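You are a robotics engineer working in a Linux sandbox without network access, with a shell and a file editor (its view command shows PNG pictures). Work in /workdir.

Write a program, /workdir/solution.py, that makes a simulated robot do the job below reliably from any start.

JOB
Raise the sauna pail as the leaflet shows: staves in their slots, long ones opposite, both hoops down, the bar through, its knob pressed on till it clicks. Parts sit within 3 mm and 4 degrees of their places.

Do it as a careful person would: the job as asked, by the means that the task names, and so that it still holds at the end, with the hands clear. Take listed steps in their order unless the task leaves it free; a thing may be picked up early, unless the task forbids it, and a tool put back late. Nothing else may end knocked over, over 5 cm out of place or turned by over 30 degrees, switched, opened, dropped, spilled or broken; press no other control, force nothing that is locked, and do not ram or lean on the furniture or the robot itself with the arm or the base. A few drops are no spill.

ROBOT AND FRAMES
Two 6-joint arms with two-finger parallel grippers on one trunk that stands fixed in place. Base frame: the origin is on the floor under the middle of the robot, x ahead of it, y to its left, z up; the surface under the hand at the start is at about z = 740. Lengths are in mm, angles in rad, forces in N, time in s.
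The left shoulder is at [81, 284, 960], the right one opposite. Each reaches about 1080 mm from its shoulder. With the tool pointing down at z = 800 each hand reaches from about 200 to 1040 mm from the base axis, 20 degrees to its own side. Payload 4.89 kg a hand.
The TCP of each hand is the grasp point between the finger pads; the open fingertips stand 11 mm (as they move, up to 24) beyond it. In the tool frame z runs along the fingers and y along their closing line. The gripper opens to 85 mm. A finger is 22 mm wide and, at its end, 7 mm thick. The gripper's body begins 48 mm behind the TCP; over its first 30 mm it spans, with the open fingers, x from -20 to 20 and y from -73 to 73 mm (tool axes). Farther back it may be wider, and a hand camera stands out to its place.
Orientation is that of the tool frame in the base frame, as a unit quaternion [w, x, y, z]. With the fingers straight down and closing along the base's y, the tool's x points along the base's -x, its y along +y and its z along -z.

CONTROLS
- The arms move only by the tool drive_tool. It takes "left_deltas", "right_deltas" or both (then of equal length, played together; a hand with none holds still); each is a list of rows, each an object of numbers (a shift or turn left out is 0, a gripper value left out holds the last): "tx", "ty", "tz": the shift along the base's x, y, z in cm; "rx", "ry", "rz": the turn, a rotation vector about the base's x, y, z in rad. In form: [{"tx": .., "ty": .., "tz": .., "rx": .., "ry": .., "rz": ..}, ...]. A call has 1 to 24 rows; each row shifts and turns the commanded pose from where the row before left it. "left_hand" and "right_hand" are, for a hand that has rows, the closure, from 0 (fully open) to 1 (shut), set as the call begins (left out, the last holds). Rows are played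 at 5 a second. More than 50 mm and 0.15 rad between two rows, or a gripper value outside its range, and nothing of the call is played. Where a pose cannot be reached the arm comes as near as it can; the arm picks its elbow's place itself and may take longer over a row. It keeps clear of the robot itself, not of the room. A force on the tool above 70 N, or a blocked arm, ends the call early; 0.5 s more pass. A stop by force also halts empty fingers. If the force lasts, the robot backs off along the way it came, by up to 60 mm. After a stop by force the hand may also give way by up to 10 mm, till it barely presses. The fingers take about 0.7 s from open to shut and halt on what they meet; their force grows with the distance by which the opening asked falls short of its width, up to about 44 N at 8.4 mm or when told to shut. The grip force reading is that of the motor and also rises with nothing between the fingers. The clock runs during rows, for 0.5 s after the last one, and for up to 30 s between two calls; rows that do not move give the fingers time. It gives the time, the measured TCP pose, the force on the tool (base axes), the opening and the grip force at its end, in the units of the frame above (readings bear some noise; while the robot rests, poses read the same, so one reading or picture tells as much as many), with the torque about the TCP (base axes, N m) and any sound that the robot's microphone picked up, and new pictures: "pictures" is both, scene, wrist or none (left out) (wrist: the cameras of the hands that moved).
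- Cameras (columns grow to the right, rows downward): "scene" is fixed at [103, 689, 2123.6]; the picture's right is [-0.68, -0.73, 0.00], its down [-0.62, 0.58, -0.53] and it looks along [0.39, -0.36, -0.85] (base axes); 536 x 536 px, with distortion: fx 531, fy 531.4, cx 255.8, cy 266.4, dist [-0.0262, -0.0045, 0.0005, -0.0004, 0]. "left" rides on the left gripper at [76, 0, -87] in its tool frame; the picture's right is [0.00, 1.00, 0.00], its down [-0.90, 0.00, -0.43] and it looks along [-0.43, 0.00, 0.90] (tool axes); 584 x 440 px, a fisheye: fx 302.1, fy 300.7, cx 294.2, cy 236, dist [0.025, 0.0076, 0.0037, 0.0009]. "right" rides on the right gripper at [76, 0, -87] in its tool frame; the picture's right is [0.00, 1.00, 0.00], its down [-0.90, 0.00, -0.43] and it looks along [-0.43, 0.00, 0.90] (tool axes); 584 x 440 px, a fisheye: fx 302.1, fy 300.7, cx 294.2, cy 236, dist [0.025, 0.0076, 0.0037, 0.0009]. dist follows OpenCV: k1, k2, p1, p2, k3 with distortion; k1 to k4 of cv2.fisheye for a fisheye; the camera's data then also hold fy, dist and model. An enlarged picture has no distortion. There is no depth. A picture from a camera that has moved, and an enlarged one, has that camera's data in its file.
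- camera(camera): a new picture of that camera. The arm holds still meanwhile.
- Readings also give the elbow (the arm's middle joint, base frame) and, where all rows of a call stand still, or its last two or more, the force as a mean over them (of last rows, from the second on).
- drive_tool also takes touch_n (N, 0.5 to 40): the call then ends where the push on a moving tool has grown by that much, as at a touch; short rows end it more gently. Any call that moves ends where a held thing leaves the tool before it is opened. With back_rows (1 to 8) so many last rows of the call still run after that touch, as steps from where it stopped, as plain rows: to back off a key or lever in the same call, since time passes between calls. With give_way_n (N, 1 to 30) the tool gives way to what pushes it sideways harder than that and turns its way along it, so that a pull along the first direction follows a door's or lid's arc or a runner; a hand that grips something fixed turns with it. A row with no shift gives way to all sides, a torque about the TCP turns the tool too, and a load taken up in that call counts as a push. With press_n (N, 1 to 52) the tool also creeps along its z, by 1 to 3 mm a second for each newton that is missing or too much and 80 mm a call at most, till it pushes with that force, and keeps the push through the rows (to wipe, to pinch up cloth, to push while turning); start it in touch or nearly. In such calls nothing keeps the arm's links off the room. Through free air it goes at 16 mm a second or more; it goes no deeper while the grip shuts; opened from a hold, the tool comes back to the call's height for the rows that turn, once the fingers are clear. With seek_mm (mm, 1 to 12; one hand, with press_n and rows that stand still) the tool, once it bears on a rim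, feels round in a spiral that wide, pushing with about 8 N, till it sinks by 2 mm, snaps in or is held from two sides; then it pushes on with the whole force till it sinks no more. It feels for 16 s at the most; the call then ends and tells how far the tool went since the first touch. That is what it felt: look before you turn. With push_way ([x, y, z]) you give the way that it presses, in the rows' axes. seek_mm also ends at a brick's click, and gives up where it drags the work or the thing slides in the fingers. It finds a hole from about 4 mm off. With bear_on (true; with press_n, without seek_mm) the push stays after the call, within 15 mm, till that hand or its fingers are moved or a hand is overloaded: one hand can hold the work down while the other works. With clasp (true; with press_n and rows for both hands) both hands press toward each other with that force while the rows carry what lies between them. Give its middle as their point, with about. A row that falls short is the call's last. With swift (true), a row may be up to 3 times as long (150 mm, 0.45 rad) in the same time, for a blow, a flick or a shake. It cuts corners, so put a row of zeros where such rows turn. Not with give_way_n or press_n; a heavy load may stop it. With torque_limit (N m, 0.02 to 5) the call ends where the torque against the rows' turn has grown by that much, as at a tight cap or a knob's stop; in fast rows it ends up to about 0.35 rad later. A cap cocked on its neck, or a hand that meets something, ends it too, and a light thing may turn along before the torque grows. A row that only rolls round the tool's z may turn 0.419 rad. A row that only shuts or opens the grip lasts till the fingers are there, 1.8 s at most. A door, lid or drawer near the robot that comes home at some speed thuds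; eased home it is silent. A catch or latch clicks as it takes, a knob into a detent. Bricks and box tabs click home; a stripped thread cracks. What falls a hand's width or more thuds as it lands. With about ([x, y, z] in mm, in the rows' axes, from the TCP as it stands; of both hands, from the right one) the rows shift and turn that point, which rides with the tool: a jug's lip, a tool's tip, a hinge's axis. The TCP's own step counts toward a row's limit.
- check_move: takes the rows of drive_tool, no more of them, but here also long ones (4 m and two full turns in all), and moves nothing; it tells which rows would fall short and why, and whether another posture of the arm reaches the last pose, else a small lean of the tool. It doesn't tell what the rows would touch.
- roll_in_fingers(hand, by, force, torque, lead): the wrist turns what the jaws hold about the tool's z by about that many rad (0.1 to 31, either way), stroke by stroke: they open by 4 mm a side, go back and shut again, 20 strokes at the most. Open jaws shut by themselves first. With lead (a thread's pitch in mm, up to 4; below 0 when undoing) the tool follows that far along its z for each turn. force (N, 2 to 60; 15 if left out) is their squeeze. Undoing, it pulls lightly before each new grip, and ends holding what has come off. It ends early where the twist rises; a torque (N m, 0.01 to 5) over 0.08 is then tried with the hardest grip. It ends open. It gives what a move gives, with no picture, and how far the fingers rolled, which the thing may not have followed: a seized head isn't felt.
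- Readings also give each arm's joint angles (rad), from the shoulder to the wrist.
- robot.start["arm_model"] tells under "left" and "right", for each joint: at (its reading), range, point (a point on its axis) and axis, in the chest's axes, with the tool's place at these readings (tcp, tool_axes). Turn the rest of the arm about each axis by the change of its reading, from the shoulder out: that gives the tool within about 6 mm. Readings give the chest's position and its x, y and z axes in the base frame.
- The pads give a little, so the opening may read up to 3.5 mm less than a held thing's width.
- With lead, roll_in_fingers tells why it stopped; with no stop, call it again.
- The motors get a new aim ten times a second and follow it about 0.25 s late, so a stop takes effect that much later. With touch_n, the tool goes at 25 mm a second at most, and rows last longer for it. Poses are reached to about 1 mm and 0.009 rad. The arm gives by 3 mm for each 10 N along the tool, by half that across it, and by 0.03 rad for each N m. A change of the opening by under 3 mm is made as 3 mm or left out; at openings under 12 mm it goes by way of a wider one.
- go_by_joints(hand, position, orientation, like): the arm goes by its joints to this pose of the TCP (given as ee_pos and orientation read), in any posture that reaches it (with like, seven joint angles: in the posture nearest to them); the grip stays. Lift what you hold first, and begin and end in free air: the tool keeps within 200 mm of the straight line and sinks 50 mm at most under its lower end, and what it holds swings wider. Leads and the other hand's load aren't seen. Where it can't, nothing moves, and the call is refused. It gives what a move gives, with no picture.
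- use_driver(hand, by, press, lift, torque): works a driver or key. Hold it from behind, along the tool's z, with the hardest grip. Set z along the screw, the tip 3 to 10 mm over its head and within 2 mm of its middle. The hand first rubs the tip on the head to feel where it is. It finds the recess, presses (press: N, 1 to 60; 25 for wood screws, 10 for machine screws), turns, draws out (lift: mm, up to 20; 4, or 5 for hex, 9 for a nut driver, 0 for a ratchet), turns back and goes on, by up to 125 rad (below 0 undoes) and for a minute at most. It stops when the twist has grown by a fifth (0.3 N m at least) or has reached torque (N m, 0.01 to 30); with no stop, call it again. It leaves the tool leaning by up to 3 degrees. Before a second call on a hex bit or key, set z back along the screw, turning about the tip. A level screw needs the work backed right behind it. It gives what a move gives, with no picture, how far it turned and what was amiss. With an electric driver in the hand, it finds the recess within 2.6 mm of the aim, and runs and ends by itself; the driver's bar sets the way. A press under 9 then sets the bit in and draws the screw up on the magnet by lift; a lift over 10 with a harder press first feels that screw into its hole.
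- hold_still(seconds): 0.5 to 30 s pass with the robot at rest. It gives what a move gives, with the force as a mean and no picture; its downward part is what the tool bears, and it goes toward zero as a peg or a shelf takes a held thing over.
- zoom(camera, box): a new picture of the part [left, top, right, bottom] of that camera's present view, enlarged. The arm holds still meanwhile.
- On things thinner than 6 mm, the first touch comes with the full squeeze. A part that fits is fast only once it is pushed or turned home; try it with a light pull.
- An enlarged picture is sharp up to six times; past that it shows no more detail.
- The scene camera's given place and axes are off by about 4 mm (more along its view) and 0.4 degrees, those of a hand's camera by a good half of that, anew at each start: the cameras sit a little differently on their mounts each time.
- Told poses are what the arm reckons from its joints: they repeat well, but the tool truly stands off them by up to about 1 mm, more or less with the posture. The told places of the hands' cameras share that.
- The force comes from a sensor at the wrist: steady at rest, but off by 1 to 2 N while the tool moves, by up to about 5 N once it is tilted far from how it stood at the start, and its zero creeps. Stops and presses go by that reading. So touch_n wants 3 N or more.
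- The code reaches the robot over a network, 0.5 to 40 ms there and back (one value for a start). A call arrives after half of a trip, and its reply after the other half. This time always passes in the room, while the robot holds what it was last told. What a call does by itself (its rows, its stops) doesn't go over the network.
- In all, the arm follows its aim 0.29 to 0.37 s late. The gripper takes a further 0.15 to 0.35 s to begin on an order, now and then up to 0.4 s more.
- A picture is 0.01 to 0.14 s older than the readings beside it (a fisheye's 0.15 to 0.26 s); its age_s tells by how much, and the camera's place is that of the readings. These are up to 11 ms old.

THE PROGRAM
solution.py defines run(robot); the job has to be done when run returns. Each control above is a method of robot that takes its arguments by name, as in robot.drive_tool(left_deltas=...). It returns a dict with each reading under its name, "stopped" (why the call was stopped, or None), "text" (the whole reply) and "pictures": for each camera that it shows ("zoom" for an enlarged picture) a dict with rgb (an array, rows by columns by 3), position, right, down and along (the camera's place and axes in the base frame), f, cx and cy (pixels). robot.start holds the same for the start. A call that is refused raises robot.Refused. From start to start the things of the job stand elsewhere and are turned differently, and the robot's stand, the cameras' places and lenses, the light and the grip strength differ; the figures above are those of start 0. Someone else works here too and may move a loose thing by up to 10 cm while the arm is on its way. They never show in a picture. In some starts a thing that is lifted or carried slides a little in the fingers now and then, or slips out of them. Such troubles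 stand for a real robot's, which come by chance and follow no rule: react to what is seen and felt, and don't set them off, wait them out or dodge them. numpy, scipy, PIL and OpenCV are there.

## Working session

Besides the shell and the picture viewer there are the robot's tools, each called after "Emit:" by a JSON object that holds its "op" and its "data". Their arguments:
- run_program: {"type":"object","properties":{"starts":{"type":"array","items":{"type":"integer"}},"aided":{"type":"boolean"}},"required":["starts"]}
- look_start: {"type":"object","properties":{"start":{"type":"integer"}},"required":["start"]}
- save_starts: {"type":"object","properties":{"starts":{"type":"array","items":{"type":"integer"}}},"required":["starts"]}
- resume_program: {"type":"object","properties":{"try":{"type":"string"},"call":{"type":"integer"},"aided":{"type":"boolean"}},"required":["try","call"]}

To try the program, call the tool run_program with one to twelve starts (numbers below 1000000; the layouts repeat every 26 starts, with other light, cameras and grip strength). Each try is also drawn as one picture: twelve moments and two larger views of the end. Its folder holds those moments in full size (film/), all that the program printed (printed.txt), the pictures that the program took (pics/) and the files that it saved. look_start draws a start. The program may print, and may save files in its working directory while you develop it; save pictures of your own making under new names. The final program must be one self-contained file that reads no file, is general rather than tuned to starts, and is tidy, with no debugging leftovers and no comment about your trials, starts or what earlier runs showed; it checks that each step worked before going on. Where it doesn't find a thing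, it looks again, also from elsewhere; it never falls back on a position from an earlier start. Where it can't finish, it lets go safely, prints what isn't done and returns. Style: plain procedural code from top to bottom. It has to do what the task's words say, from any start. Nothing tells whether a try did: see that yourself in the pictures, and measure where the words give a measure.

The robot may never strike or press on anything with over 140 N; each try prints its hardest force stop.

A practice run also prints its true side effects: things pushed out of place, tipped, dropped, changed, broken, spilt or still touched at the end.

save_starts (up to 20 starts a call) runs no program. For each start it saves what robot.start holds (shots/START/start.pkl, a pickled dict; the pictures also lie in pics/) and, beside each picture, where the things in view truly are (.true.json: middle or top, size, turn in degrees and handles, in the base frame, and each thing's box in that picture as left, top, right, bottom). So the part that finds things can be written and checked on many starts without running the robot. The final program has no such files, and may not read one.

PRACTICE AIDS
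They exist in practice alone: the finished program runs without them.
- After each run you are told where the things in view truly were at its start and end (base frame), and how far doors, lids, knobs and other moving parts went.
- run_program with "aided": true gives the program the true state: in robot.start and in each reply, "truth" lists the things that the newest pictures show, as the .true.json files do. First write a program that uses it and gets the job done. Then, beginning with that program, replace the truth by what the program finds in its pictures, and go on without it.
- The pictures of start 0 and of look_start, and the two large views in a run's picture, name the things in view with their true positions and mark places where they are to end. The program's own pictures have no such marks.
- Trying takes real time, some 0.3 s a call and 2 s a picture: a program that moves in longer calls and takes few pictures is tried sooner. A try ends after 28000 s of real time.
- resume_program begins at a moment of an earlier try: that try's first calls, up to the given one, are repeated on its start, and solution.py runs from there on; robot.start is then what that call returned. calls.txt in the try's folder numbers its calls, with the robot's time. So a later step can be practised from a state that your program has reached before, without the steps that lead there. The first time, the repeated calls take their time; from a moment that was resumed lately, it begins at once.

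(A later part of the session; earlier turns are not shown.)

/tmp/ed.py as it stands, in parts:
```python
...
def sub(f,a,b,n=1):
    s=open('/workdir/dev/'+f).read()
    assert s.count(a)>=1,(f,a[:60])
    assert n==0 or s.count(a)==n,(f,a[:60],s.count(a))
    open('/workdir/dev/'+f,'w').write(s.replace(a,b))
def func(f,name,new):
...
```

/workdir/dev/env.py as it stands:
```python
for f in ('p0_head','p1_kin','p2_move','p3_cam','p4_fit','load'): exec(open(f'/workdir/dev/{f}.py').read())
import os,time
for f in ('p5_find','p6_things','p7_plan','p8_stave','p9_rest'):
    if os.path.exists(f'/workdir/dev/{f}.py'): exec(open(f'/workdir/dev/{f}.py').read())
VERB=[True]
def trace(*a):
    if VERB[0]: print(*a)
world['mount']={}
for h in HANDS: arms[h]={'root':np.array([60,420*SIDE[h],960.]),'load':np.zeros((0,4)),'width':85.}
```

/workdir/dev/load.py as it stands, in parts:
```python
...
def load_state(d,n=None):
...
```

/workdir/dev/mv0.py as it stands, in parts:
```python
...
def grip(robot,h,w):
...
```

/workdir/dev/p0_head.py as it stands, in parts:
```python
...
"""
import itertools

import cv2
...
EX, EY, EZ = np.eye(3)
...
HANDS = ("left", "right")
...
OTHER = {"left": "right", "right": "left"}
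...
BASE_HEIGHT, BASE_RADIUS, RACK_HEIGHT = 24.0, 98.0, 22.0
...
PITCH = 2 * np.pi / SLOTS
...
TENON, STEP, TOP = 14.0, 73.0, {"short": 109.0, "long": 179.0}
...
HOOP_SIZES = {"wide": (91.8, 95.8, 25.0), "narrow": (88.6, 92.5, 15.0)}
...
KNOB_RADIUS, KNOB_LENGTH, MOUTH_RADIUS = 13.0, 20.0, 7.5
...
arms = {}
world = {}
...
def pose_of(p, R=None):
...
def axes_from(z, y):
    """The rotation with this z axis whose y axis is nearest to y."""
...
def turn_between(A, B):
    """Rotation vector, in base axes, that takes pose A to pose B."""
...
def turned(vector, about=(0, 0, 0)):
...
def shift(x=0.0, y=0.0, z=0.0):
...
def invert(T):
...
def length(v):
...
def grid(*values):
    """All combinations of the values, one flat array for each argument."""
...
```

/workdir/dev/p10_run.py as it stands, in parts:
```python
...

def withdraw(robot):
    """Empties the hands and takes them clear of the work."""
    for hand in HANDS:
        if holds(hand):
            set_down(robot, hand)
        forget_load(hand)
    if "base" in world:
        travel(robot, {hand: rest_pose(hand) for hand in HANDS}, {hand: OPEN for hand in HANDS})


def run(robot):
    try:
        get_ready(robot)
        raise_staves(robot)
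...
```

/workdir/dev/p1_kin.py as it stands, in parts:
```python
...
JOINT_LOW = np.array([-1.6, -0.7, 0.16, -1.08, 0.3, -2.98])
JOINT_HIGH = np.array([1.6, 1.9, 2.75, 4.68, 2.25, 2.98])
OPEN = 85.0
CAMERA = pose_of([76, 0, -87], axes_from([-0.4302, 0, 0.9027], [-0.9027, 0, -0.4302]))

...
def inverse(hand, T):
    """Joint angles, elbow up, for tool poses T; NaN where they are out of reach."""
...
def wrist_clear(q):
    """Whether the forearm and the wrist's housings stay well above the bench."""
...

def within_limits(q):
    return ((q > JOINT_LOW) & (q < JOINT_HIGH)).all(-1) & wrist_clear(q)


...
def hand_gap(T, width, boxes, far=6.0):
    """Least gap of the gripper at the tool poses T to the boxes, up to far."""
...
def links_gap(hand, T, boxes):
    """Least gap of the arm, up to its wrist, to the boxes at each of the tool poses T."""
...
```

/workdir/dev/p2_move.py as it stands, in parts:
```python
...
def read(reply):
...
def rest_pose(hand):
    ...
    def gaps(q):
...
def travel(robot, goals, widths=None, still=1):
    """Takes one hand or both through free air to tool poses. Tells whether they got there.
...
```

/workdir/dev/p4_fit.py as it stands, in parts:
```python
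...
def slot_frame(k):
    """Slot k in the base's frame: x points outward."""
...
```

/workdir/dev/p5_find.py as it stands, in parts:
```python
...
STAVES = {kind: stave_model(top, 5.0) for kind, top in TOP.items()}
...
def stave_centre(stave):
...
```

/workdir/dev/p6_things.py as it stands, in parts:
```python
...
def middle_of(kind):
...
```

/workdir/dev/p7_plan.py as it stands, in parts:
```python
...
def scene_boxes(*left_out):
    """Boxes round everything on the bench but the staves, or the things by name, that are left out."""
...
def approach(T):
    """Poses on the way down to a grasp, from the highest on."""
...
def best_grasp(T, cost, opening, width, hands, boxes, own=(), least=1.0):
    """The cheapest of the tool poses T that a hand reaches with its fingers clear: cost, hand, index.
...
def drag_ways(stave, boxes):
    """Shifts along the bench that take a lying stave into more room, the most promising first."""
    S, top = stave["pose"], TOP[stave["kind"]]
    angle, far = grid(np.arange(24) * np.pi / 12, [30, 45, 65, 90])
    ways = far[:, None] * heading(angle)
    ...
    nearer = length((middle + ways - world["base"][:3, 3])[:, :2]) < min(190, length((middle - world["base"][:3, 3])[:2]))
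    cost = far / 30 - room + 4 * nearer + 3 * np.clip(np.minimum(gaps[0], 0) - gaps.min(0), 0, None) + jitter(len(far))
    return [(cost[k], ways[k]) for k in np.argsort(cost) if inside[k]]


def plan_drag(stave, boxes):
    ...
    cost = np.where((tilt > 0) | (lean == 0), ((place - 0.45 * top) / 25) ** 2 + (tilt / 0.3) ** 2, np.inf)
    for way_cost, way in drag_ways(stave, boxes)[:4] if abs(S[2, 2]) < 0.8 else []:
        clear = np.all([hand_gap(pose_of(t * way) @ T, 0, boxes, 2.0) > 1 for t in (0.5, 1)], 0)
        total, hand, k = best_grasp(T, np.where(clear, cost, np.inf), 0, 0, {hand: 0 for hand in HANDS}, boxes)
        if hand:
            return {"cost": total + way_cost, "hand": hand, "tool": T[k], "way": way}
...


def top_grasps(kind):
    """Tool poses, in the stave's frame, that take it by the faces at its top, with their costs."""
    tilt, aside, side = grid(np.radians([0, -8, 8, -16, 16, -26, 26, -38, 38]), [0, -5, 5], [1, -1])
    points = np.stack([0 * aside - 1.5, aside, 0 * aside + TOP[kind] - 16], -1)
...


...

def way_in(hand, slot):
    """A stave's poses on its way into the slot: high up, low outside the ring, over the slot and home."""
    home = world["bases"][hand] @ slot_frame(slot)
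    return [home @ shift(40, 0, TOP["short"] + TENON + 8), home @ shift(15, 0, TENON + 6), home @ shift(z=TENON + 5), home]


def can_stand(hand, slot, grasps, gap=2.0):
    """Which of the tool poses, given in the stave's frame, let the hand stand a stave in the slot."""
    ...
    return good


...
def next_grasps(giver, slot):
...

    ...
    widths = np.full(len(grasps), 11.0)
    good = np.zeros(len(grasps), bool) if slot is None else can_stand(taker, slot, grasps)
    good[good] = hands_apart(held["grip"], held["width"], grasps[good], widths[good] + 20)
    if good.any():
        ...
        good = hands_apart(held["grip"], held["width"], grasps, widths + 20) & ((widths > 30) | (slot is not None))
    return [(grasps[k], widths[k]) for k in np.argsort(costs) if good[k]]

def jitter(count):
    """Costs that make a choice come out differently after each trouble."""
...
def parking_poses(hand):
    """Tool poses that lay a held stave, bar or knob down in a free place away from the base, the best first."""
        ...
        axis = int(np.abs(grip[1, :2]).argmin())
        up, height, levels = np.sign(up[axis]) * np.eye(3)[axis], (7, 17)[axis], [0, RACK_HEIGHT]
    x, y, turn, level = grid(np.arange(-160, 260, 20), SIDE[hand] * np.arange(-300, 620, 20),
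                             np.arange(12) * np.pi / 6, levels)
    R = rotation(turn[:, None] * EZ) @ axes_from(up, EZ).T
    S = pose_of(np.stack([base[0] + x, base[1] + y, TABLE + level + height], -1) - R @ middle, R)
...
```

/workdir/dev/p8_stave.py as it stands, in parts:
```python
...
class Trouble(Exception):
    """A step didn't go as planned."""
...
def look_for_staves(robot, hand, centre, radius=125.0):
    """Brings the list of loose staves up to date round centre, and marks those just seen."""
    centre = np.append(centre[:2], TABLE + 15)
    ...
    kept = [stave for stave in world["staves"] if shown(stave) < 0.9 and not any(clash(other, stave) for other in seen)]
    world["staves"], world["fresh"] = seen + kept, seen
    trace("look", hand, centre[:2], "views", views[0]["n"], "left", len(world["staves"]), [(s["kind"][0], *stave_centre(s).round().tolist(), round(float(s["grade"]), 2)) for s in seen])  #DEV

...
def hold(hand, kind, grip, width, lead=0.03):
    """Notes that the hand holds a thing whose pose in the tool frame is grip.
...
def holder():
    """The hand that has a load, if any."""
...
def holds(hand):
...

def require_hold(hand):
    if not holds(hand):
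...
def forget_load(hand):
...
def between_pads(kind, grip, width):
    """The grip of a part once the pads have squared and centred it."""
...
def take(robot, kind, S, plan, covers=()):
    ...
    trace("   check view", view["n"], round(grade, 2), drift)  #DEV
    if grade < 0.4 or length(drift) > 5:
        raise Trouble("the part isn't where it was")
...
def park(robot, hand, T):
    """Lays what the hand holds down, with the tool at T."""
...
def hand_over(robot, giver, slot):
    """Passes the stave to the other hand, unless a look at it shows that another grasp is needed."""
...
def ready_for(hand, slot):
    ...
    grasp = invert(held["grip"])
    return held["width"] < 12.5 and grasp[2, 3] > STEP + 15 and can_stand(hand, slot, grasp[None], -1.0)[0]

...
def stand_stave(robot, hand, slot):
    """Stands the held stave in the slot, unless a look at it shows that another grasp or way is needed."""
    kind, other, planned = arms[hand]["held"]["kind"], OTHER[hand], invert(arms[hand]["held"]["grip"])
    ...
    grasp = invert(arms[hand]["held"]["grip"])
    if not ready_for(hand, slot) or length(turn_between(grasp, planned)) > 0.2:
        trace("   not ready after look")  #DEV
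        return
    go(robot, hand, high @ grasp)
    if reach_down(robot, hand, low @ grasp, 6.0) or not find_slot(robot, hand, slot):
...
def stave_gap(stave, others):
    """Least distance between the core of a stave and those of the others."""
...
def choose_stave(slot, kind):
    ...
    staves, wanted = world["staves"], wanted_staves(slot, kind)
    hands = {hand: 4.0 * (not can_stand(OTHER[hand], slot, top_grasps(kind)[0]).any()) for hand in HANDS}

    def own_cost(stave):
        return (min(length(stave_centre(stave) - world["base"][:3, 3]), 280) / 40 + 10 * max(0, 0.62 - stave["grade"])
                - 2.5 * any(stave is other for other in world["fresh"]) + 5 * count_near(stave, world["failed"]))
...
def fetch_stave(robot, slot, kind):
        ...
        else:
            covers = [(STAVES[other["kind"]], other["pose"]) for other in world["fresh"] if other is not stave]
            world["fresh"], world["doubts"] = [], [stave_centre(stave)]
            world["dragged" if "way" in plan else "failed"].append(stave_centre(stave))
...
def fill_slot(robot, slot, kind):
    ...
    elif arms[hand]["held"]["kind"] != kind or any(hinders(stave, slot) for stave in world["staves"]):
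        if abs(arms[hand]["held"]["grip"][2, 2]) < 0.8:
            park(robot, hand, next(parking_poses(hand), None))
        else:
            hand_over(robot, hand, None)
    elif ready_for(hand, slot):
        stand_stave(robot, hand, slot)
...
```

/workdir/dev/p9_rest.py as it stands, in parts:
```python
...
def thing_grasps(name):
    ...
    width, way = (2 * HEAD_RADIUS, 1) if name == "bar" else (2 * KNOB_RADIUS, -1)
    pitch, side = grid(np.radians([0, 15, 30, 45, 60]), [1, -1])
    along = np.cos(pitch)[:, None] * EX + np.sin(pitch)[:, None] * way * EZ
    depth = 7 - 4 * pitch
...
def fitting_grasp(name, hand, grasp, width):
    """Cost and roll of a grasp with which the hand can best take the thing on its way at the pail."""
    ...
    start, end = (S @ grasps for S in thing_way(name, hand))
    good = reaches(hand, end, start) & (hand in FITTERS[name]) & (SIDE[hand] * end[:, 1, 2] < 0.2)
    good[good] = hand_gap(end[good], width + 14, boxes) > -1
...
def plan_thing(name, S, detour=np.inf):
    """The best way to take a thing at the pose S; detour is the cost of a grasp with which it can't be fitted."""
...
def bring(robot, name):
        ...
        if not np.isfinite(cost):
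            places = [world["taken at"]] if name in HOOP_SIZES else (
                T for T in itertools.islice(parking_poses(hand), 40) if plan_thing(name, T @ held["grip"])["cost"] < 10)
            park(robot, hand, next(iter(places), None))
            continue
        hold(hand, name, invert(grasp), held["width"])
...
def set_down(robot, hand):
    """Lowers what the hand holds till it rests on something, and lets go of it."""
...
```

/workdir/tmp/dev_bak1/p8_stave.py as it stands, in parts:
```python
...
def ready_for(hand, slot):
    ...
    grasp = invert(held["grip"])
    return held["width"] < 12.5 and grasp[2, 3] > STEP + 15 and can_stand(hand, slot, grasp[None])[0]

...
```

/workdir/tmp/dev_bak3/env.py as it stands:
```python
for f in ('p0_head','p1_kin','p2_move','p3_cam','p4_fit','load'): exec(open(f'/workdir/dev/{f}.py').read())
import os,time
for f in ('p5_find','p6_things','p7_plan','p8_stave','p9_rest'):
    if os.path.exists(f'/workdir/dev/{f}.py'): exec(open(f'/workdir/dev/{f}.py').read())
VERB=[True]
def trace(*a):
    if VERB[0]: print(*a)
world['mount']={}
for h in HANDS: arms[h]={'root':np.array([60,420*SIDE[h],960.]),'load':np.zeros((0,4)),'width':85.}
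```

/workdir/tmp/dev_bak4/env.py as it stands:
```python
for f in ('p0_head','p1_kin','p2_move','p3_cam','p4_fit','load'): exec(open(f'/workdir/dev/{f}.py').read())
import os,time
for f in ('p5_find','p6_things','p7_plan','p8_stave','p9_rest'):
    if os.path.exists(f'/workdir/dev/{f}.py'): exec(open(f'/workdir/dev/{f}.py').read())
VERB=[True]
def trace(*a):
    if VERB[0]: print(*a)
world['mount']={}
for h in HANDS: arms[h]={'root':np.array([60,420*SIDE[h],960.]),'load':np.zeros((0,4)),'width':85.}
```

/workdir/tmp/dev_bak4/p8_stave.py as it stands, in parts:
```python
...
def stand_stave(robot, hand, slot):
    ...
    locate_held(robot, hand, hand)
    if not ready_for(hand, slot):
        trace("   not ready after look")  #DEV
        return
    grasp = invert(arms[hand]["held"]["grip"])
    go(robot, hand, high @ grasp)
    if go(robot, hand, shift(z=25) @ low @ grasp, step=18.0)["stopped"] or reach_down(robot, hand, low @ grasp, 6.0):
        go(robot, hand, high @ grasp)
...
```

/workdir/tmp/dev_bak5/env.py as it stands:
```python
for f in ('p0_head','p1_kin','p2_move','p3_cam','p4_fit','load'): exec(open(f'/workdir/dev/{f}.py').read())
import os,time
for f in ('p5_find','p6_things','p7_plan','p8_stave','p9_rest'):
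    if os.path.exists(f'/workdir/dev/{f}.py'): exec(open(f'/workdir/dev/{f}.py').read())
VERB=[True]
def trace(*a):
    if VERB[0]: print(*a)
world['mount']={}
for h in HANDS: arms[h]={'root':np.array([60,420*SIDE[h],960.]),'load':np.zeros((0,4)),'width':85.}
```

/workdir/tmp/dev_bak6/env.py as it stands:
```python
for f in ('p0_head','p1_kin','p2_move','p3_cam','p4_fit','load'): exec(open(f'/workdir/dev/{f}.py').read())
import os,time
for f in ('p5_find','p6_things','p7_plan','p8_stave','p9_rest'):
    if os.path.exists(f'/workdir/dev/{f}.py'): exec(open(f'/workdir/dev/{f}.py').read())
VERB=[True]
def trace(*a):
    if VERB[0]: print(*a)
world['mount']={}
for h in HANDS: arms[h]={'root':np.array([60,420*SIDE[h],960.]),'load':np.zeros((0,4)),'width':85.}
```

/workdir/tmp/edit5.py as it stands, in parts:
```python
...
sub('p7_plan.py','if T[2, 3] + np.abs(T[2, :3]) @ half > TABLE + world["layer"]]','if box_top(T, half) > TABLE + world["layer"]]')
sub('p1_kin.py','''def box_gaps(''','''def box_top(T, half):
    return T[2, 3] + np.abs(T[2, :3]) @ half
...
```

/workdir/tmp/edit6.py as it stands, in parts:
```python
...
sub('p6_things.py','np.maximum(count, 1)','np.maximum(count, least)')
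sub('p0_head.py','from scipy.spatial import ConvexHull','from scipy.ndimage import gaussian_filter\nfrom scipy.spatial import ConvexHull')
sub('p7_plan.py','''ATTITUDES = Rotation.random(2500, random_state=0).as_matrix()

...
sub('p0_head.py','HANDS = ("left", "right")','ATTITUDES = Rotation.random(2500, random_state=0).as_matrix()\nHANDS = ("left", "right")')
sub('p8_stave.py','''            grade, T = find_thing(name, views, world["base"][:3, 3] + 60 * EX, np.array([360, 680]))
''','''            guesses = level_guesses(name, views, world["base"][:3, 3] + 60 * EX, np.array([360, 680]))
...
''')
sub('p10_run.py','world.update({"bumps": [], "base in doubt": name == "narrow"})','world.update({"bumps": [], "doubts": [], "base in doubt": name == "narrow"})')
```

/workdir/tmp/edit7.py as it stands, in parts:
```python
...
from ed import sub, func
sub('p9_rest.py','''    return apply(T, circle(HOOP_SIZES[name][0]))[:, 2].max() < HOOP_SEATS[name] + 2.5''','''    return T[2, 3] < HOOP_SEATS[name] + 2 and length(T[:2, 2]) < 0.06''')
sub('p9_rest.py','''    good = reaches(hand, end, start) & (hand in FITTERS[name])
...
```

```bash
cd /workdir; cat > tmp/ed8a.py <<'EOF'
import sys; sys.path.insert(0,'/workdir/dev')
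from ed import *
sub('p1_kin.py','''OPEN = 85.0
''','''JOINT_SPARE = np.array([0.03, 0.03, 0.17, 0.06, 0.06, 0.08])
OPEN = 85.0
''')
func('p1_kin.py','within_limits','''
def within_limits(q, spare=0.0):
    return (np.minimum(q - JOINT_LOW, JOINT_HIGH - q) > spare * JOINT_SPARE).all(-1) & wrist_clear(q)
''')
func('p1_kin.py','reaches','''
def reaches(hand, *poses, spare=0.0):
    """Whether the hand can pass through all these poses without unwinding a joint."""
    q = [inverse(hand, T) for T in poses]
    return np.all([within_limits(a, spare) & (np.abs(a - q[0]).max(1) < 1.2) for a in q], 0)
''')
sub('p7_plan.py','np.radians([0, -8, 8, -16, 16, -26, 26, -38, 38]), [0, -5, 5]','np.radians([0, -4, 4, -8, 8, -16, 16, -26, 26, -38, 38]), [0, -5, 5]')
func('p7_plan.py','way_in','''
def way_in(hand, slot):
    """A stave's poses on its way into the slot: high up, low outside the ring, over the slot and home."""
    home, out = world["bases"][hand] @ slot_frame(slot), 15 if np.cos(slot * PITCH) > 0.3 else 40
    ways = [(out, 0, TOP["short"] + TENON + 8), (15, 0, TENON + 6), (0, 0, TENON + 5), (0, 0, 0)]
    return [home @ shift(*way) for way in ways]
''')
func('p7_plan.py','can_stand','''
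def can_stand(hand, slot, grasps, spare=0.0):
    """Which of the tool poses, given in the stave's frame, let the hand stand a stave in the slot."""
    high, low, over, home = (T @ grasps for T in way_in(hand, slot))
    boxes, good = scene_boxes(), reaches(hand, home, over, low, high, spare=spare)
    for T, width in ((home, 22), (shift(z=20) @ home, 22), (shift(z=50) @ home, 22), (low, 11), (shift(z=30) @ low, 11)):
        good[good] = hand_gap(T[good], width, boxes) > 3 * spare - 1
    good[good] = links_gap(hand, home[good], boxes) > 6 + 6 * spare
    return good


def standing_grasps(slot, kind):
    """For each hand, which top grasps let it stand a stave in the slot, with as much to spare as there can be."""
    for spare in (1.0, 0.5, 0.0):
        good = {hand: can_stand(hand, slot, top_grasps(kind)[0], spare) for hand in HANDS}
        if any(some.any() for some in good.values()):
            break
    return good
''')
sub('p7_plan.py','''    good = np.zeros(len(grasps), bool) if slot is None else can_stand(taker, slot, grasps)
''','''    good = np.zeros(len(grasps), bool) if slot is None else standing_grasps(slot, held["kind"])[taker]
''')
sub('p7_plan.py','''    return [(grasps[k], widths[k]) for k in np.argsort(costs) if good[k]]''','''    return [(grasps[k], widths[k]) for k in np.argsort(costs + 0.3 * jitter(len(costs))) if good[k]]''')
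sub('p8_stave.py','can_stand(hand, slot, grasp[None], -1.0)[0]','can_stand(hand, slot, grasp[None])[0]')
sub('p8_stave.py','''    hands = {hand: 4.0 * (not can_stand(OTHER[hand], slot, top_grasps(kind)[0]).any()) for hand in HANDS}
''','''    hands = {OTHER[hand]: 4.0 * (not good.any()) for hand, good in standing_grasps(slot, kind).items()}
''')
EOF
python3 tmp/ed8a.py
cat > tmp/reach3.py <<'EOF'
exec(open('/workdir/dev/env.py').read())
VERB[0]=False
load_state('/workdir/runs/024_start57',61)
world.update(staves=[],things={},bumps=[],fixed=[],easel=[])
order=[4,12,3,2,1,13,14,15,0,5,6,7,11,10,9,8]
print('        ',' '.join('%6d'%o for o in order))
for bx in(690,710,740,760,790):
  for by in(-150,-100,-50,0,50,100,150):
    world['base']=pose_of([bx,by,764.]); world['bases']={h:world['base'] for h in HANDS}; world['placed']={}
    row=[]
    for slot in order:
        kind='long' if slot in(4,12) else 'short'; g,c=top_grasps(kind); s=''
        for spare in (1,.5,0):
            good={h:can_stand(h,slot,g,spare) for h in HANDS}
            if any(x.any() for x in good.values()): break
        s=''.join('%2s'%('-' if not good[h].any() else good[h].sum()) for h in HANDS)+{1:'  ',.5:'? ',0:'!!'}[spare]
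        row.append(s); world['placed'][slot]=kind
    print(bx,'%4d'%by,' '.join(row))
EOF
python3 tmp/reach3.py; grep -h "^\[.*fixed\|base" runs/024_start5[0-3]/log.txt | head -5; python3 - <<'EOF'
import pickle,glob,numpy as np
for d in sorted(glob.glob('/workdir/runs/02[04]_start*'))+sorted(glob.glob('/workdir/runs/018_start*')):
    fs=sorted(glob.glob(d+'/state_*.pkl'))
    if fs:
        w,a,n=pickle.load(open(fs[0],'rb')); print(d[-11:],w['base'][:3,3].round(),np.degrees(w['base'][1,0]).round(1),end=' | ')
EOF
```

```text
              4     12      3      2      1     13     14     15      0      5      6      7     11     10      9      8
690 -150 4854    633    213   1032   1450    -11    -26    -44    846   17 8   2632   5050   1617   1132   4044   4246  
690 -100 5448   1231    311   1432   2450    - 7    -26    -42   1242   17 8   2632   5050   1117   1126   4644   4646  
690  -50 5646   2230    5 9   1826   3250    - 7    -22   1440   2238   17 8   2632   4450    817   1126   5044   4646  
690    0 4936   3649    5 5   2218   3642    5 5   1822   4236   3434   17 8   2611   4450    817   1126   5044   4646  
690   50 3022   4656    7 -   22 -   4014    9 5   2618   5032   3822   17 8   2611   4450    817   3226   5044   4646  
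690  100 3112   4854    7 -   26 -   42 -   11 3   3214   5024   4212   1711   2611   4446    817   3226   5050   4646  
690  150 33 6   5448   11 -   26 -   44 -   13 2   3210   5014   46 8   1716   3211   4440    817   3226   5050   4642  
710 -150 4852    630    111    726   1050    -11    -26    -44    846   17 8   2632   5050   1217   1132   4044   3846  
710 -100 5248   1230    3 9   1026   1850    - 7    -22    -40   1040   17 8   2632   4450    817   1130   4644   4246  
710  -50 5440   1830    3 5   1620   2850    - 5    -22    636   1634   17 8   2632   4450    817   1126   5044   4646  
710    0 4430   3044    5 -   18 6   3418    - 5    618   1834   2626   17 8   2616   4450    817   1626   5044   4646  
710   50 3018   4054    5 -   22 -   36 6    5 3   2016   5028   3416   17 8   2611   4450    817   3226   5044   4646  
710  100 3012   4852    7 -   22 -   40 -    9 3   2610   5018   4010   17 8   3011   4446    817   3226   5044   4642  
710  150 30 6   5248   11 -   26 -   44 -   11 1   26 7   5010   46 8   1712   3211   4440    817   3226   5050   4638  
740 -150 4048    -30    - 9    322    450    - 9    -22    -40    440   17 8   2632   5050   1017   1132   3444   3846  
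740 -100 4842    828    1 5    718   1050    - 5    -20    -36    634   17 8   2632   4450    817   1132   4044   4246  
740  -50 5032   1427    3 -   10 7   1810    - 5    -18    -32    826   17 8   2632   4450    817   1126   4644   4646  
740    0 3420   2034    3 -   16 -   28 -    - 3    -16    -28   1616   17 8   2628   4450    817   2826   5044   4646  
740   50 2714   3250    5 -   18 -   32 -    - 3    710   1018   26 8   17 8   2611   4446    817   3226   5044   4646  
740  100 28 8   4248    5 -   20 -   36 -    5 1   18 7   5010   34 6   17 8   3211   4440    817   3226   5044   4642  
740  150 30 -   4840    9 -   22 -   40 -    9 -   22 3   50 4   40 4   1710   3211   4434    817   3226   5050   4638  
760 -150 3644    -27    - 5    118    450    - 9    -20    -36    -34   17 8   2632   4650    417    932   2844   3446  
760 -100 4236    627    - 1    410    8 -    - 5    -18    -32    426   17 8   2632   4450    617   1132   4044   4046  
760  -50 4826   1227    1 -    8 1   10 -    - 3    -16    -28    816   17 8   2632   4450    817   1126   4644   4646  
760    0 2518   1825    3 -   12 -   20 -    - 3    -12    -20   1010   17 8   2631   4450    817   3126   5044   4646  
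760   50 2712   2648    3 -   16 -   28 -    - 1    1 8    -10   16 8   17 8   2611   4446    817   3226   5044   4646  
760  100 27 6   3642    5 -   18 -   32 -    1 -   10 4    - 8   26 4   17 6   3211   4440    817   3226   5044   4640  
760  150 27 -   4436    9 -   20 -   36 -    5 -   18 1   50 4   34 -   17 4   32 9   4428    817   3226   5046   4634  
790 -150 2636    -27    - 1    - 7    - 4?   - 5    -18    -30    -20   17 8   2632   4450    417    732   2244   3446  
790 -100 3628    425    - 1!!  1 1    4 -    - 3    -14    -24    -12   17 8   2632   4450    617   1132   3444   3846  
790  -50 4218    824    1 -!!  4 -    6 -    - 3    -10    -16    2 8   17 8   2632   4450    817   1326   4044   4246  
790    0 2412   1224    1 -    7 -   10 -    - 1    - 7    -10    4 4   17 8   2631   4446    817   3126   4644   4646  
790   50 24 8   1842    3 -   10 -   16 -    - 1!!  - 4    - 6    8 2   17 8   2613   4440    817   3226   5044   4642  
790  100 25 4   2836    3 -   14 -   24 -    1 -!!  1 1    - 4   12 -   17 6   3211   4434    817   3226   5044   4638  
790  150 27 -   3626    5 -   18 -   30 -    1 -    7 -    4 -?  20 -   17 4   32 7   4422    817   3226   5044   4634  
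[  67.8|  79|   6] fixed [0.96, 0.94] [array([ 74.  , 290.  , -21.61]), array([  74.  , -290.  ,  -21.61])]
[  69.2|  86|   6] fixed [0.96, 0.95] [array([  74.  , -290.  ,  -21.92]), array([ 74.  , 290.  , -21.92])]
[1399.6|1861| 152] base views 262 0.79 [ 0.15 -0.07  0.5 ] deg 0.05 [0.53 0.53 0.55 0.56 0.75 0.79 0.78 0.57 0.56 0.55 0.53]
[  67.1|  87|   6] fixed [0.94, 0.92] [array([  74.  , -290.  ,  -22.04]), array([ 74.  , 292.  , -22.04])]
[  68.0|  94|   6] fixed [0.93, 0.79] [array([ 74.  , 290.  , -21.95]), array([  76.  , -290.  ,  -21.95])]
020_start38 [ 711. -100.  764.] 0.1 | 020_start39 [760.  50. 764.] 0.0 | 020_start40 [710.  -0. 764.] -0.2 | 020_start41 [760. -49. 764.] 0.0 | 020_start42 [710.  -0. 764.] 0.1 | 020_start43 [710. -51. 764.] -0.1 | 020_start44 [710.  -0. 764.] -0.1 | 020_start45 [ 711. -100.  764.] 0.2 | 020_start46 [ 710. -150.  764.] -0.0 | 020_start47 [710. -50. 764.] -0.2 | 020_start48 [ 710. -101.  764.] -0.2 | 020_start49 [ 760. -101.  764.] 0.2 | 024_start50 [ 760. -100.  764.] 0.1 | 024_start51 [ 760. -150.  764.] 0.1 | 024_start52 [760. 100. 764.] -0.2 | 024_start53 [ 710. -150.  764.] -0.2 | 024_start54 [709. -51. 764.] 0.1 | 024_start55 [710.  50. 764.] -0.0 | 024_start56 [710.  49. 764.] -0.2 | 024_start57 [710.   0. 764.] -0.1 | 024_start58 [ 710. -150.  764.] -0.1 | 024_start59 [710.  50. 764.] -0.3 | 024_start60 [760. -50. 764.] 0.1 | 024_start61 [760.  -1. 764.] 0.1 | 018_start26 [760.  99. 764.] -0.2 | 018_start27 [ 710. -149.  764.] -0.2 | 018_start29 [710.  50. 764.] 0.0 | 018_start30 [711.  50. 764.] -0.3 | 018_start31 [710.  -1. 764.] -0.1 | 018_start32 [ 710. -151.  764.] -0.0 | 018_start33 [710.  49. 764.] -0.1 | 018_start34 [760. -50. 764.] -0.1 | 018_start36 [711.  -0. 764.] -0.5 | 018_start37 [761. -50. 764.] -0.0 |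 
```

```bash
cd /workdir; grep -n "" runs/024_start61/log.txt | sed -n '/=== knob/,$p' | head -30 | cut -c1-260; ls runs/024_start61/state_* | tail -14
```

```text
337:[1322.4|1852| 149] === knob calls 866
338:[1330.6|1859| 150] thing knob 0.95 (array([ 903.08, -247.26,  741.66]), array([0.01, 0.  , 1.  ])) [0.95 0.53 0.52 0.51] 269
339:[1330.6|1859| 150] TROUBLE a part can't be taken where it is
340:[1332.8|1861| 150] === knob calls 874
341:[1338.4|1867| 151] thing knob 0.95 (array([ 903.23, -246.82,  741.25]), array([ 0., -0.,  1.])) [0.95 0.66 0.53 0.52] 272
342:[1338.4|1867| 151] TROUBLE a part can't be taken where it is
343:[1344.2|1871| 151] === knob calls 883
344:[1351.6|1879| 152] thing knob 0.93 (array([ 903.37, -246.63,  741.2 ]), array([ 0., -0.,  1.])) [0.93 0.66 0.55 0.52] 275
345:[1351.6|1879| 152] TROUBLE a part can't be taken where it is
346:[1357.2|1883| 152] === knob calls 892
347:[1364.6|1890| 153] thing knob 0.93 (array([ 903.26, -246.68,  741.43]), array([ 0., -0.,  1.])) [0.93 0.68 0.57 0.53] 278
348:[1364.6|1891| 153] TROUBLE a part can't be taken where it is
349:[1370.2|1895| 153] === knob calls 901
350:[1377.5|1902| 154] thing knob 0.93 (array([ 903.33, -246.6 ,  741.17]), array([-0., -0.,  1.])) [0.93 0.4  0.37 0.35] 281
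351:[1377.5|1902| 154] TROUBLE a part can't be taken where it is
352:[1382.9|1906| 154] === knob calls 910
353:[1390.2|1914| 155] thing knob 0.94 (array([ 903.16, -246.77,  741.13]), array([ 0.01, -0.  ,  1.  ])) [0.94 0.67 0.58 0.53] 284
354:[1390.2|1914| 155] TROUBLE a part can't be taken where it is
355:[1395.8|1918| 155] === knob calls 919
356:[1403.2|1926| 156] thing knob 0.93 (array([ 903.27, -246.63,  741.04]), array([0., 0., 1.])) [0.93 0.66 0.55 0.53] 287
357:[1403.2|1926| 156] TROUBLE a part can't be taken where it is
358:[1409.1|1930| 156] === knob calls 928
359:[1416.4|1938| 157] thing knob 0.95 (array([ 903.05, -246.81,  741.38]), array([ 0.01, -0.  ,  1.  ])) [0.95 0.67 0.56 0.54] 290
360:[1416.4|1939| 158] TROUBLE a part can't be taken where it is
361:[1422.2|1943| 158] === knob calls 937
362:[1429.5|1950| 158] thing knob 0.93 (array([ 903.14, -246.66,  741.02]), array([ 0.01, -0.01,  1.  ])) [0.93 0.93 0.75 0.67] 293
363:[1429.5|1951| 159] TROUBLE a part can't be taken where it is
364:[1433.6|1954| 159] END 944
runs/024_start61/state_0647.pkl
runs/024_start61/state_0732.pkl
runs/024_start61/state_0764.pkl
runs/024_start61/state_0797.pkl
runs/024_start61/state_0859.pkl
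runs/024_start61/state_0866.pkl
runs/024_start61/state_0874.pkl
runs/024_start61/state_0883.pkl
runs/024_start61/state_0892.pkl
runs/024_start61/state_0901.pkl
runs/024_start61/state_0910.pkl
runs/024_start61/state_0919.pkl
runs/024_start61/state_0928.pkl
runs/024_start61/state_0937.pkl
```

```bash
cd /workdir; cat > tmp/ed8b.py <<'EOF'
import sys; sys.path.insert(0,'/workdir/dev')
from ed import *
sub('p8_stave.py','''    if not ready_for(hand, slot) or length(turn_between(grasp, planned)) > 0.2:
        trace("   not ready after look")  #DEV
        return
''','''    if not ready_for(hand, slot):
        raise Trouble("the stave sits otherwise in the hand than it has to")
    if length(turn_between(grasp, planned)) > 0.2:
        trace("   other way needed")  #DEV
        return
''')
sub('p8_stave.py','''"""Stands the held stave in the slot, unless a look at it shows that another grasp or way is needed."""''','''"""Stands the held stave in the slot, unless a look at it shows that another way there is needed."""''')
sub('p8_stave.py','''        if abs(arms[hand]["held"]["grip"][2, 2]) < 0.8:
            park(robot, hand, next(parking_poses(hand), None))
        else:
            hand_over(robot, hand, None)
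''','''        if has_stave_by_end(hand):
            hand_over(robot, hand, None)
        else:
            park(robot, hand, next(parking_poses(hand), None))
''')
sub('p8_stave.py','''def require_hold(hand):''','''def has_stave_by_end(hand):
    return holds(hand) and arms[hand]["held"]["kind"] in STAVES and abs(arms[hand]["held"]["grip"][2, 2]) > 0.8


def require_hold(hand):''')
func('p10_run.py','withdraw','''
def withdraw(robot):
    """Empties the hands and takes them clear of the work."""
    if holder() and has_stave_by_end(holder()):
        with contextlib.suppress(Trouble, robot.Refused):
            hand_over(robot, holder(), None)
    for hand in HANDS:
        if holds(hand):
            set_down(robot, hand)
        forget_load(hand)
    if "base" in world:
        travel(robot, {hand: rest_pose(hand) for hand in HANDS}, {hand: OPEN for hand in HANDS})
''')
sub('p0_head.py','import itertools\n','import contextlib\nimport itertools\n')
# knob
sub('p9_rest.py','''    pitch, side = grid(np.radians([0, 15, 30, 45, 60]), [1, -1])
''','''    pitch, side = grid(np.radians([0, 15, 30, 45, 60] + [75, 90] * (name == "knob")), [1, -1])
''')
sub('p9_rest.py','''            places = [world["taken at"]] if name in HOOP_SIZES else (
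                T for T in itertools.islice(parking_poses(hand), 40) if plan_thing(name, T @ held["grip"])["cost"] < 10)
            park(robot, hand, next(iter(places), None))
''','''            places = [world["taken at"]] if name in HOOP_SIZES else list(itertools.islice(parking_poses(hand), 40))
            good = (T for T in places if plan_thing(name, T @ held["grip"])["cost"] < 10)
            park(robot, hand, next(itertools.chain(good, places), None))
''')
sub('p7_plan.py','''        up, height, levels = np.sign(up[axis]) * np.eye(3)[axis], (7, 17)[axis], [0, RACK_HEIGHT]
''','''        up, height, levels = np.sign(up[axis]) * np.eye(3)[axis], (7, 17)[axis], [0, RACK_HEIGHT]
    elif kind == "knob" and abs(grip[2, 2]) > 0.92:
        up, height = -np.sign(grip[2, 2]) * EZ, KNOB_LENGTH / 2
''')
sub('p7_plan.py','axes_from(up, EZ).T','axes_from(up, np.roll(up, 1)).T')
EOF
python3 tmp/ed8b.py
cat > tmp/tk.py <<'EOF'
exec(open('/workdir/dev/env.py').read())
import itertools
load_state('/workdir/runs/024_start61',874)
S=world['things']['knob']; print(S[:3,3],S[:3,2])
def chain(S):
  for it in range(4):
    world['things']['knob']=S
    t=time.time(); plan=plan_thing('knob',S,15); print(' plan',{k:v for k,v in plan.items() if k!='tool'},round(time.time()-t,1))
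    if not np.isfinite(plan['cost']): return
    hand=plan['hand']; arms[hand]['pose']=arms[hand]['aim']=shift(z=75)@plan['tool']; arms[hand]['q']=inverse(hand,arms[hand]['pose'])[0]; arms[hand]['width']=26
    hold(hand,'knob',between_pads('knob',invert(plan['tool'])@S,26),26); del world['things']['knob']; held=arms[hand]['held']
    cost,g=fitting_grasp('knob',hand,invert(held['grip']),26); print(' fit',cost)
    if np.isfinite(cost): return
    t=time.time(); places=list(itertools.islice(parking_poses(hand),40))
    good=(T for T in places if plan_thing('knob',T@held['grip'])['cost']<10)
    T=next(itertools.chain(good,places),None); S=T@held['grip']; print(' park',len(places),S[:3,3],S[:3,2],T[:3,2],round(time.time()-t,1)); forget_load(hand)
chain(S)
print('mouth up'); load_state('/workdir/runs/024_start61',874); chain(S@turned(np.pi*EX,middle_of('knob')))
print('left side'); load_state('/workdir/runs/024_start61',874); chain(shift(y=500)@S)
print('left side mouth up'); load_state('/workdir/runs/024_start61',874); chain(shift(y=500)@S@turned(np.pi*EX,middle_of('knob')))
EOF
python3 tmp/tk.py
```

```text
[ 903.08 -247.26  741.66] [0.01 0.   1.  ]
 plan {'cost': np.float64(7.415528907408398), 'hand': 'right', 'opening': 48.0, 'width': 26.0, 'info': (array([ 0.25,  0.  , -0.97]), array([-0.97, -0.  , -0.25]))} 0.4
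 fit 2.539019904261086
mouth up
 plan {'cost': np.float64(19.608186868904227), 'hand': 'right', 'opening': 48.0, 'width': 26.0, 'info': (array([ 0.25,  0.  , -0.97]), array([-0.97, -0.  , -0.25]))} 0.5
 fit inf
 park 40 [ 699.59 -280.57  760.  ] [ 0. -0. -1.] [ 0.22 -0.13 -0.97] 18.0
 plan {'cost': np.float64(15.601450874791613), 'hand': 'right', 'opening': 48.0, 'width': 26.0, 'info': (array([-0.05,  0.71, -0.71]), array([-0.05,  0.71,  0.71]))} 0.5
 fit inf
 park 40 [ 691.89 -274.19  753.  ] [ 0.77 -0.64  0.  ] [ 0.54 -0.45 -0.71] 0.7
 plan {'cost': np.float64(2.6100033639570794), 'hand': 'right', 'opening': 48.0, 'width': 26.0, 'info': (array([-0.39,  0.32, -0.87]), array([ 0.67, -0.55, -0.5 ]))} 0.5
 fit 0.7863124006274536
left side
 plan {'cost': np.float64(19.441921088854883), 'hand': 'left', 'opening': 48.0, 'width': 26.0, 'info': (array([-0.01, -0.  , -1.  ]), array([-1.  , -0.  ,  0.01]))} 0.5
 fit inf
 park 40 [ 679.59 -220.57  740.  ] [-0.  0.  1.] [-0.  0. -1.] 0.6
 plan {'cost': np.float64(1.6433021480325354), 'hand': 'right', 'opening': 48.0, 'width': 26.0, 'info': (array([-0.18,  0.68, -0.71]), array([-0.18,  0.68,  0.71]))} 0.5
 fit 1.127213183215428
left side mouth up
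 plan {'cost': np.float64(19.60588620078459), 'hand': 'left', 'opening': 48.0, 'width': 26.0, 'info': (array([ 0.25,  0.  , -0.97]), array([-0.97, -0.  , -0.25]))} 0.5
 fit inf
 park 40 [ 699.59 -280.57  760.  ] [ 0. -0. -1.] [ 0.13 -0.22 -0.97] 18.6
 plan {'cost': np.float64(15.629401617982854), 'hand': 'right', 'opening': 48.0, 'width': 26.0, 'info': (array([-0.09,  0.7 , -0.71]), array([-0.09,  0.7 ,  0.71]))} 0.5
 fit inf
 park 40 [ 703.68 -311.44  753.  ] [-0.41 -0.91  0.  ] [-0.29 -0.65 -0.71] 0.6
 plan {'cost': np.float64(2.4731639456447545), 'hand': 'right', 'opening': 48.0, 'width': 26.0, 'info': (array([ 0.2 ,  0.46, -0.87]), array([-0.35, -0.79, -0.5 ]))} 0.5
 fit 0.7863124006329436
```

```bash
cd /workdir; cat > tmp/ed8c.py <<'EOF'
import sys; sys.path.insert(0,'/workdir/dev')
from ed import *
sub('p9_rest.py','good = reaches(hand, end, start) &','good = reaches(hand, end, start, spare=0.5) &')
sub('p8_stave.py','''    world["staves"], world["fresh"] = seen + kept, seen
''','''    world["staves"] = seen + kept
    world["fresh"] = [stave for stave in seen if stave["grade"] > 0.7 or length((stave_centre(stave) - centre)[:2]) < 45]
''')
sub('p8_stave.py','''and marks those just seen."""''','''and marks those just seen well."""''')
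sub('p8_stave.py','10 * max(0, 0.62 - stave["grade"])','25 * max(0, 0.68 - stave["grade"])')
sub('p8_stave.py','''            covers = [(STAVES[other["kind"]], other["pose"]) for other in world["fresh"] if other is not stave]
''','''            covers = [(STAVES[other["kind"]], other["pose"]) for other in world["staves"]
                      if other is not stave and stave_gap(stave, [other]) < 120]
''')
sub('p8_stave.py','''    if grade < 0.4 or length(drift) > 5:''','''    if grade < (0.57 if kind in STAVES and world["troubles"] < 4 else 0.4) or length(drift) > 5:''')
# drag
sub('p7_plan.py','''    cost = far / 30 - room + 4 * nearer + 3 * np.clip(np.minimum(gaps[0], 0) - gaps.min(0), 0, None) + jitter(len(far))
''','''    cost = far / 30 - room + 4 * nearer + np.clip((middle + ways)[:, 0] - 950, 0, None) / 15
    cost += 3 * np.clip(np.minimum(gaps[0], 0) - gaps.min(0), 0, None) + jitter(len(far))
''')
sub('p7_plan.py','''    for way_cost, way in drag_ways(stave, boxes)[:4] if abs(S[2, 2]) < 0.8 else []:
        clear = np.all([hand_gap(pose_of(t * way) @ T, 0, boxes, 2.0) > 1 for t in (0.5, 1)], 0)
        total, hand, k = best_grasp(T, np.where(clear, cost, np.inf), 0, 0, {hand: 0 for hand in HANDS}, boxes)
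''','''    for way_cost, way in drag_ways(stave, boxes)[:8] if abs(S[2, 2]) < 0.8 else []:
        clear = np.all([hand_gap(pose_of(t * way) @ T, 0, boxes, 2.0) > 1 for t in (0.5, 1)], 0)
        ends = [pose_of(way) @ T, approach(pose_of(way) @ T)[0]]
        hands = {hand: np.where(reaches(hand, T, *ends, spare=0.5), 0, np.inf) for hand in HANDS}
        total, hand, k = best_grasp(T, np.where(clear, cost, np.inf), 0, 0, hands, boxes)
''')
EOF
python3 tmp/ed8c.py; grep -h "check view" runs/024_start*/log.txt runs/020_start*/log.txt | python3 -c "
import sys,re,numpy as np
g=[float(re.search(r'check view \d+ ([\d.]+)',l).group(1)) for l in sys.stdin]
print(len(g),np.histogram(g,[0,.3,.4,.45,.5,.55,.57,.6,.65,.7,.8,1.1]))"; grep -h -A3 "check view [0-9]* 0\.\(4\|5\)" runs/024_start*/log.txt runs/020_start*/log.txt | cut -c1-150 | head -120
```

```text
465 (array([  1,   1,   1,   0,   1,   1,   1,  15,   3,  19, 422]), array([0.  , 0.3 , 0.4 , 0.45, 0.5 , 0.55, 0.57, 0.6 , 0.65, 0.7 , 0.8 ,
       1.1 ]))
[1045.9|1443| 123]    check view 196 0.4 [-1.24 -0.81 -0.82]
[1051.5|1447| 123]    TEXT ['stopped in row 1 (right hand): the force on the tool passed its limit at 70 N (the readings are from after the stop); the
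[1051.5|1447| 123]    shut 0.0 [-1.2  0.1  1.1]
[1051.5|1447| 123] TROUBLE the part didn't stay in the fingers
--
[ 496.6| 807|  82]    check view 101 0.52 [-0.21 -1.26 -0.95]
[ 501.0| 810|  82]    touched left left 1.0 [-0.2 -0.4  1.8]
[ 503.7| 812|  82]    shut 17.2 [-0.7  3.6 15.1]
[ 503.7| 812|  82] TROUBLE the part didn't stay in the fingers
--
[1259.2|1730| 147]    check view 255 0.59 [-0.04 -0.57  0.28]
[1265.0|1735| 147]    shut 26.0 [ 0.2  1.1 -0.6]
[1267.5|1738| 147] bring bar left 0.6 [759.37 104.21 935.47] [ 0.01 -0.26 -0.97] [ 0.17  0.66  1.25  1.96  1.31 -1.4 ]
[1270.9|1744| 147] held left left views 256 bar 0.65 [-0.76 -1.06  0.77] [ 0.25  0.48 -0.  ] w 26.0 [0.68]
--
[1306.0|1650| 109]    check view 250 0.56 [ 0.26 -0.91  0.31]
[1311.9|1655| 109]    shut 26.0 [-2.4  0.3  0.7]
[1314.5|1660| 109] bring bar left 0.6 [759.5   56.47 936.21] [ 0.   -0.25 -0.97] [ 0.23  0.71  1.17  1.94  1.32 -1.33]
[1320.7|1668| 110] held left left views 251 bar 0.62 [-1.43 -0.52 -1.52] [-0.51  1.16 -0.  ] w 26.0 [0.65]
```

```bash
cd /workdir; python3 tmp/tf.py; grep -n "travel failed" runs/024_start*/log.txt | cut -c1-200 | head -20
```

```text
248 {'left': (array([678.3, -48.6, 972. ]), array([ 0.29,  0.67,  1.81,  3.54,  0.97, -2.57]), array([30.])), 'right': (array([837.8,  42.6, 931.2]), array([0.34, 0.92, 0.89, 2.12, 1.38, 1.16]), array([16.73]))} [29.35]
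  goal right [845.82  98.44 876.21] [ 0.39  1.3   0.19  1.6   1.38 -1.22] [26.31] [-2.69] True True
  rest left [358.63] False True
   least 0 [ 20.32 287.7  960.    66.  ] 30.0 self [47.96]
  rest right [360.21] False True
   least 70 [808.84  16.25 902.58  13.  ] 16.726859206589484 self [115.47]
250 {'left': (array([678.3, -48.6, 972. ]), array([ 0.29,  0.67,  1.81,  3.54,  0.97, -2.57]), array([30.])), 'right': (array([837.8,  42.6, 931.1]), array([0.34, 0.92, 0.89, 2.12, 1.38, 1.16]), array([16.73]))} [29.35]
  goal left [ 866.75  196.4  1055.05] [ 0.05  0.88  0.53  1.43  1.38 -2.71] [30.] [68.68] False True
  rest left [358.63] False True
   least 0 [ 20.32 287.7  960.    66.  ] 30.0 self [47.96]
  rest right [360.21] False True
   least 70 [808.84  16.25 902.58  13.  ] 16.726859206589484 self [115.47]
252 {'left': (array([678.3, -48.6, 972. ]), array([ 0.29,  0.67,  1.81,  3.54,  0.97, -2.57]), array([30.])), 'right': (array([837.8,  42.5, 931.1]), array([0.34, 0.92, 0.89, 2.12, 1.38, 1.16]), array([16.73]))} [29.35]
  goal left [ 540.  460. 1040.] [-0.37 -0.04  1.87  1.84  1.57 -0.37] [30.] [358.63] False True
  goal right [ 540. -500. 1040.] [-0.44 -0.02  1.86  1.84  1.57 -0.44] [30.] [360.21] False True
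  rest left [358.63] False True
   least 0 [ 20.32 287.7  960.    66.  ] 30.0 self [47.96]
  rest right [360.21] False True
   least 70 [808.84  16.25 902.58  13.  ] 16.726859206589484 self [115.47]
runs/024_start53/log.txt:391:[1608.4|2098| 149] travel failed {'right': array([ 719.97, -379.86,  913.95]), 'left': array([ 636.38, -350.66,  983.68])} {'right': array([-0.19,  0.82,  0.95,  1.17,  1.
runs/024_start54/log.txt:94:[ 349.2| 683|  70] travel failed {'left': array([ 703.09, -173.11, 1069.23]), 'right': array([ 632.22, -349.87,  981.07])} {'left': array([0.61, 1.06, 0.18, 1.35, 1.65, 0.6
runs/024_start54/log.txt:96:[ 364.4| 703|  72] travel failed {'left': array([ 703.09, -173.11, 1069.23]), 'right': array([ 632.22, -349.87,  981.07])} {'left': array([0.61, 1.06, 0.18, 1.35, 1.65, 0.6
runs/024_start54/log.txt:106:[ 430.1| 794|  77] travel failed {'left': array([ 703.17, -173.11, 1069.58]), 'right': array([ 579.16, -293.91,  985.46])} {'left': array([0.61, 1.07, 0.16, 1.34, 1.65, 0.
runs/024_start54/log.txt:128:[ 531.9| 936|  81] travel failed {'left': array([ 702.82, -173.11, 1070.42]), 'right': array([ 605.11, -335.28,  979.31])} {'left': array([0.61, 1.06, 0.16, 1.34, 1.65, 0.
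runs/024_start54/log.txt:150:[ 637.0|1080|  87] travel failed {'left': array([ 702.49, -173.11, 1069.83]), 'right': array([ 605.11, -335.28,  979.31])} {'left': array([0.61, 1.06, 0.17, 1.34, 1.65, 0.
runs/024_start60/log.txt:103:[ 406.6| 699|  75] travel failed {'right': array([785.6 , 116.03, 937.4 ])} {'right': array([0.56, 1.11, 0.43, 1.66, 1.84, 2.46])} 248
runs/024_start60/log.txt:106:[ 406.6| 703|  78] travel failed {'right': array([845.82,  98.44, 876.21])} {'right': array([ 0.39,  1.3 ,  0.19,  1.6 ,  1.38, -1.22])} 248
runs/024_start60/log.txt:108:[ 413.7| 710|  80] travel failed {'left': array([ 790.65,   21.34, 1038.44])} {'left': array([ 0.46,  0.86,  0.67,  1.62,  2.  , -2.75])} 250
runs/024_start60/log.txt:109:[ 413.7| 714|  82] travel failed {'left': array([ 684.15,  139.58, 1029.73])} {'left': array([ 0.23,  0.29,  1.71,  2.44,  1.59, -2.49])} 250
runs/024_start60/log.txt:110:[ 413.7| 716|  84] travel failed {'left': array([ 866.75,  196.4 , 1055.05])} {'left': array([ 0.05,  0.88,  0.53,  1.43,  1.38, -2.71])} 250
runs/024_start60/log.txt:112:[ 421.4| 725|  87] travel failed {'left': array([ 540.,  460., 1040.]), 'right': array([ 540., -500., 1040.])} {'left': array([-0.37, -0.04,  1.87,  1.84,  1.57, -0.37]), 
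```

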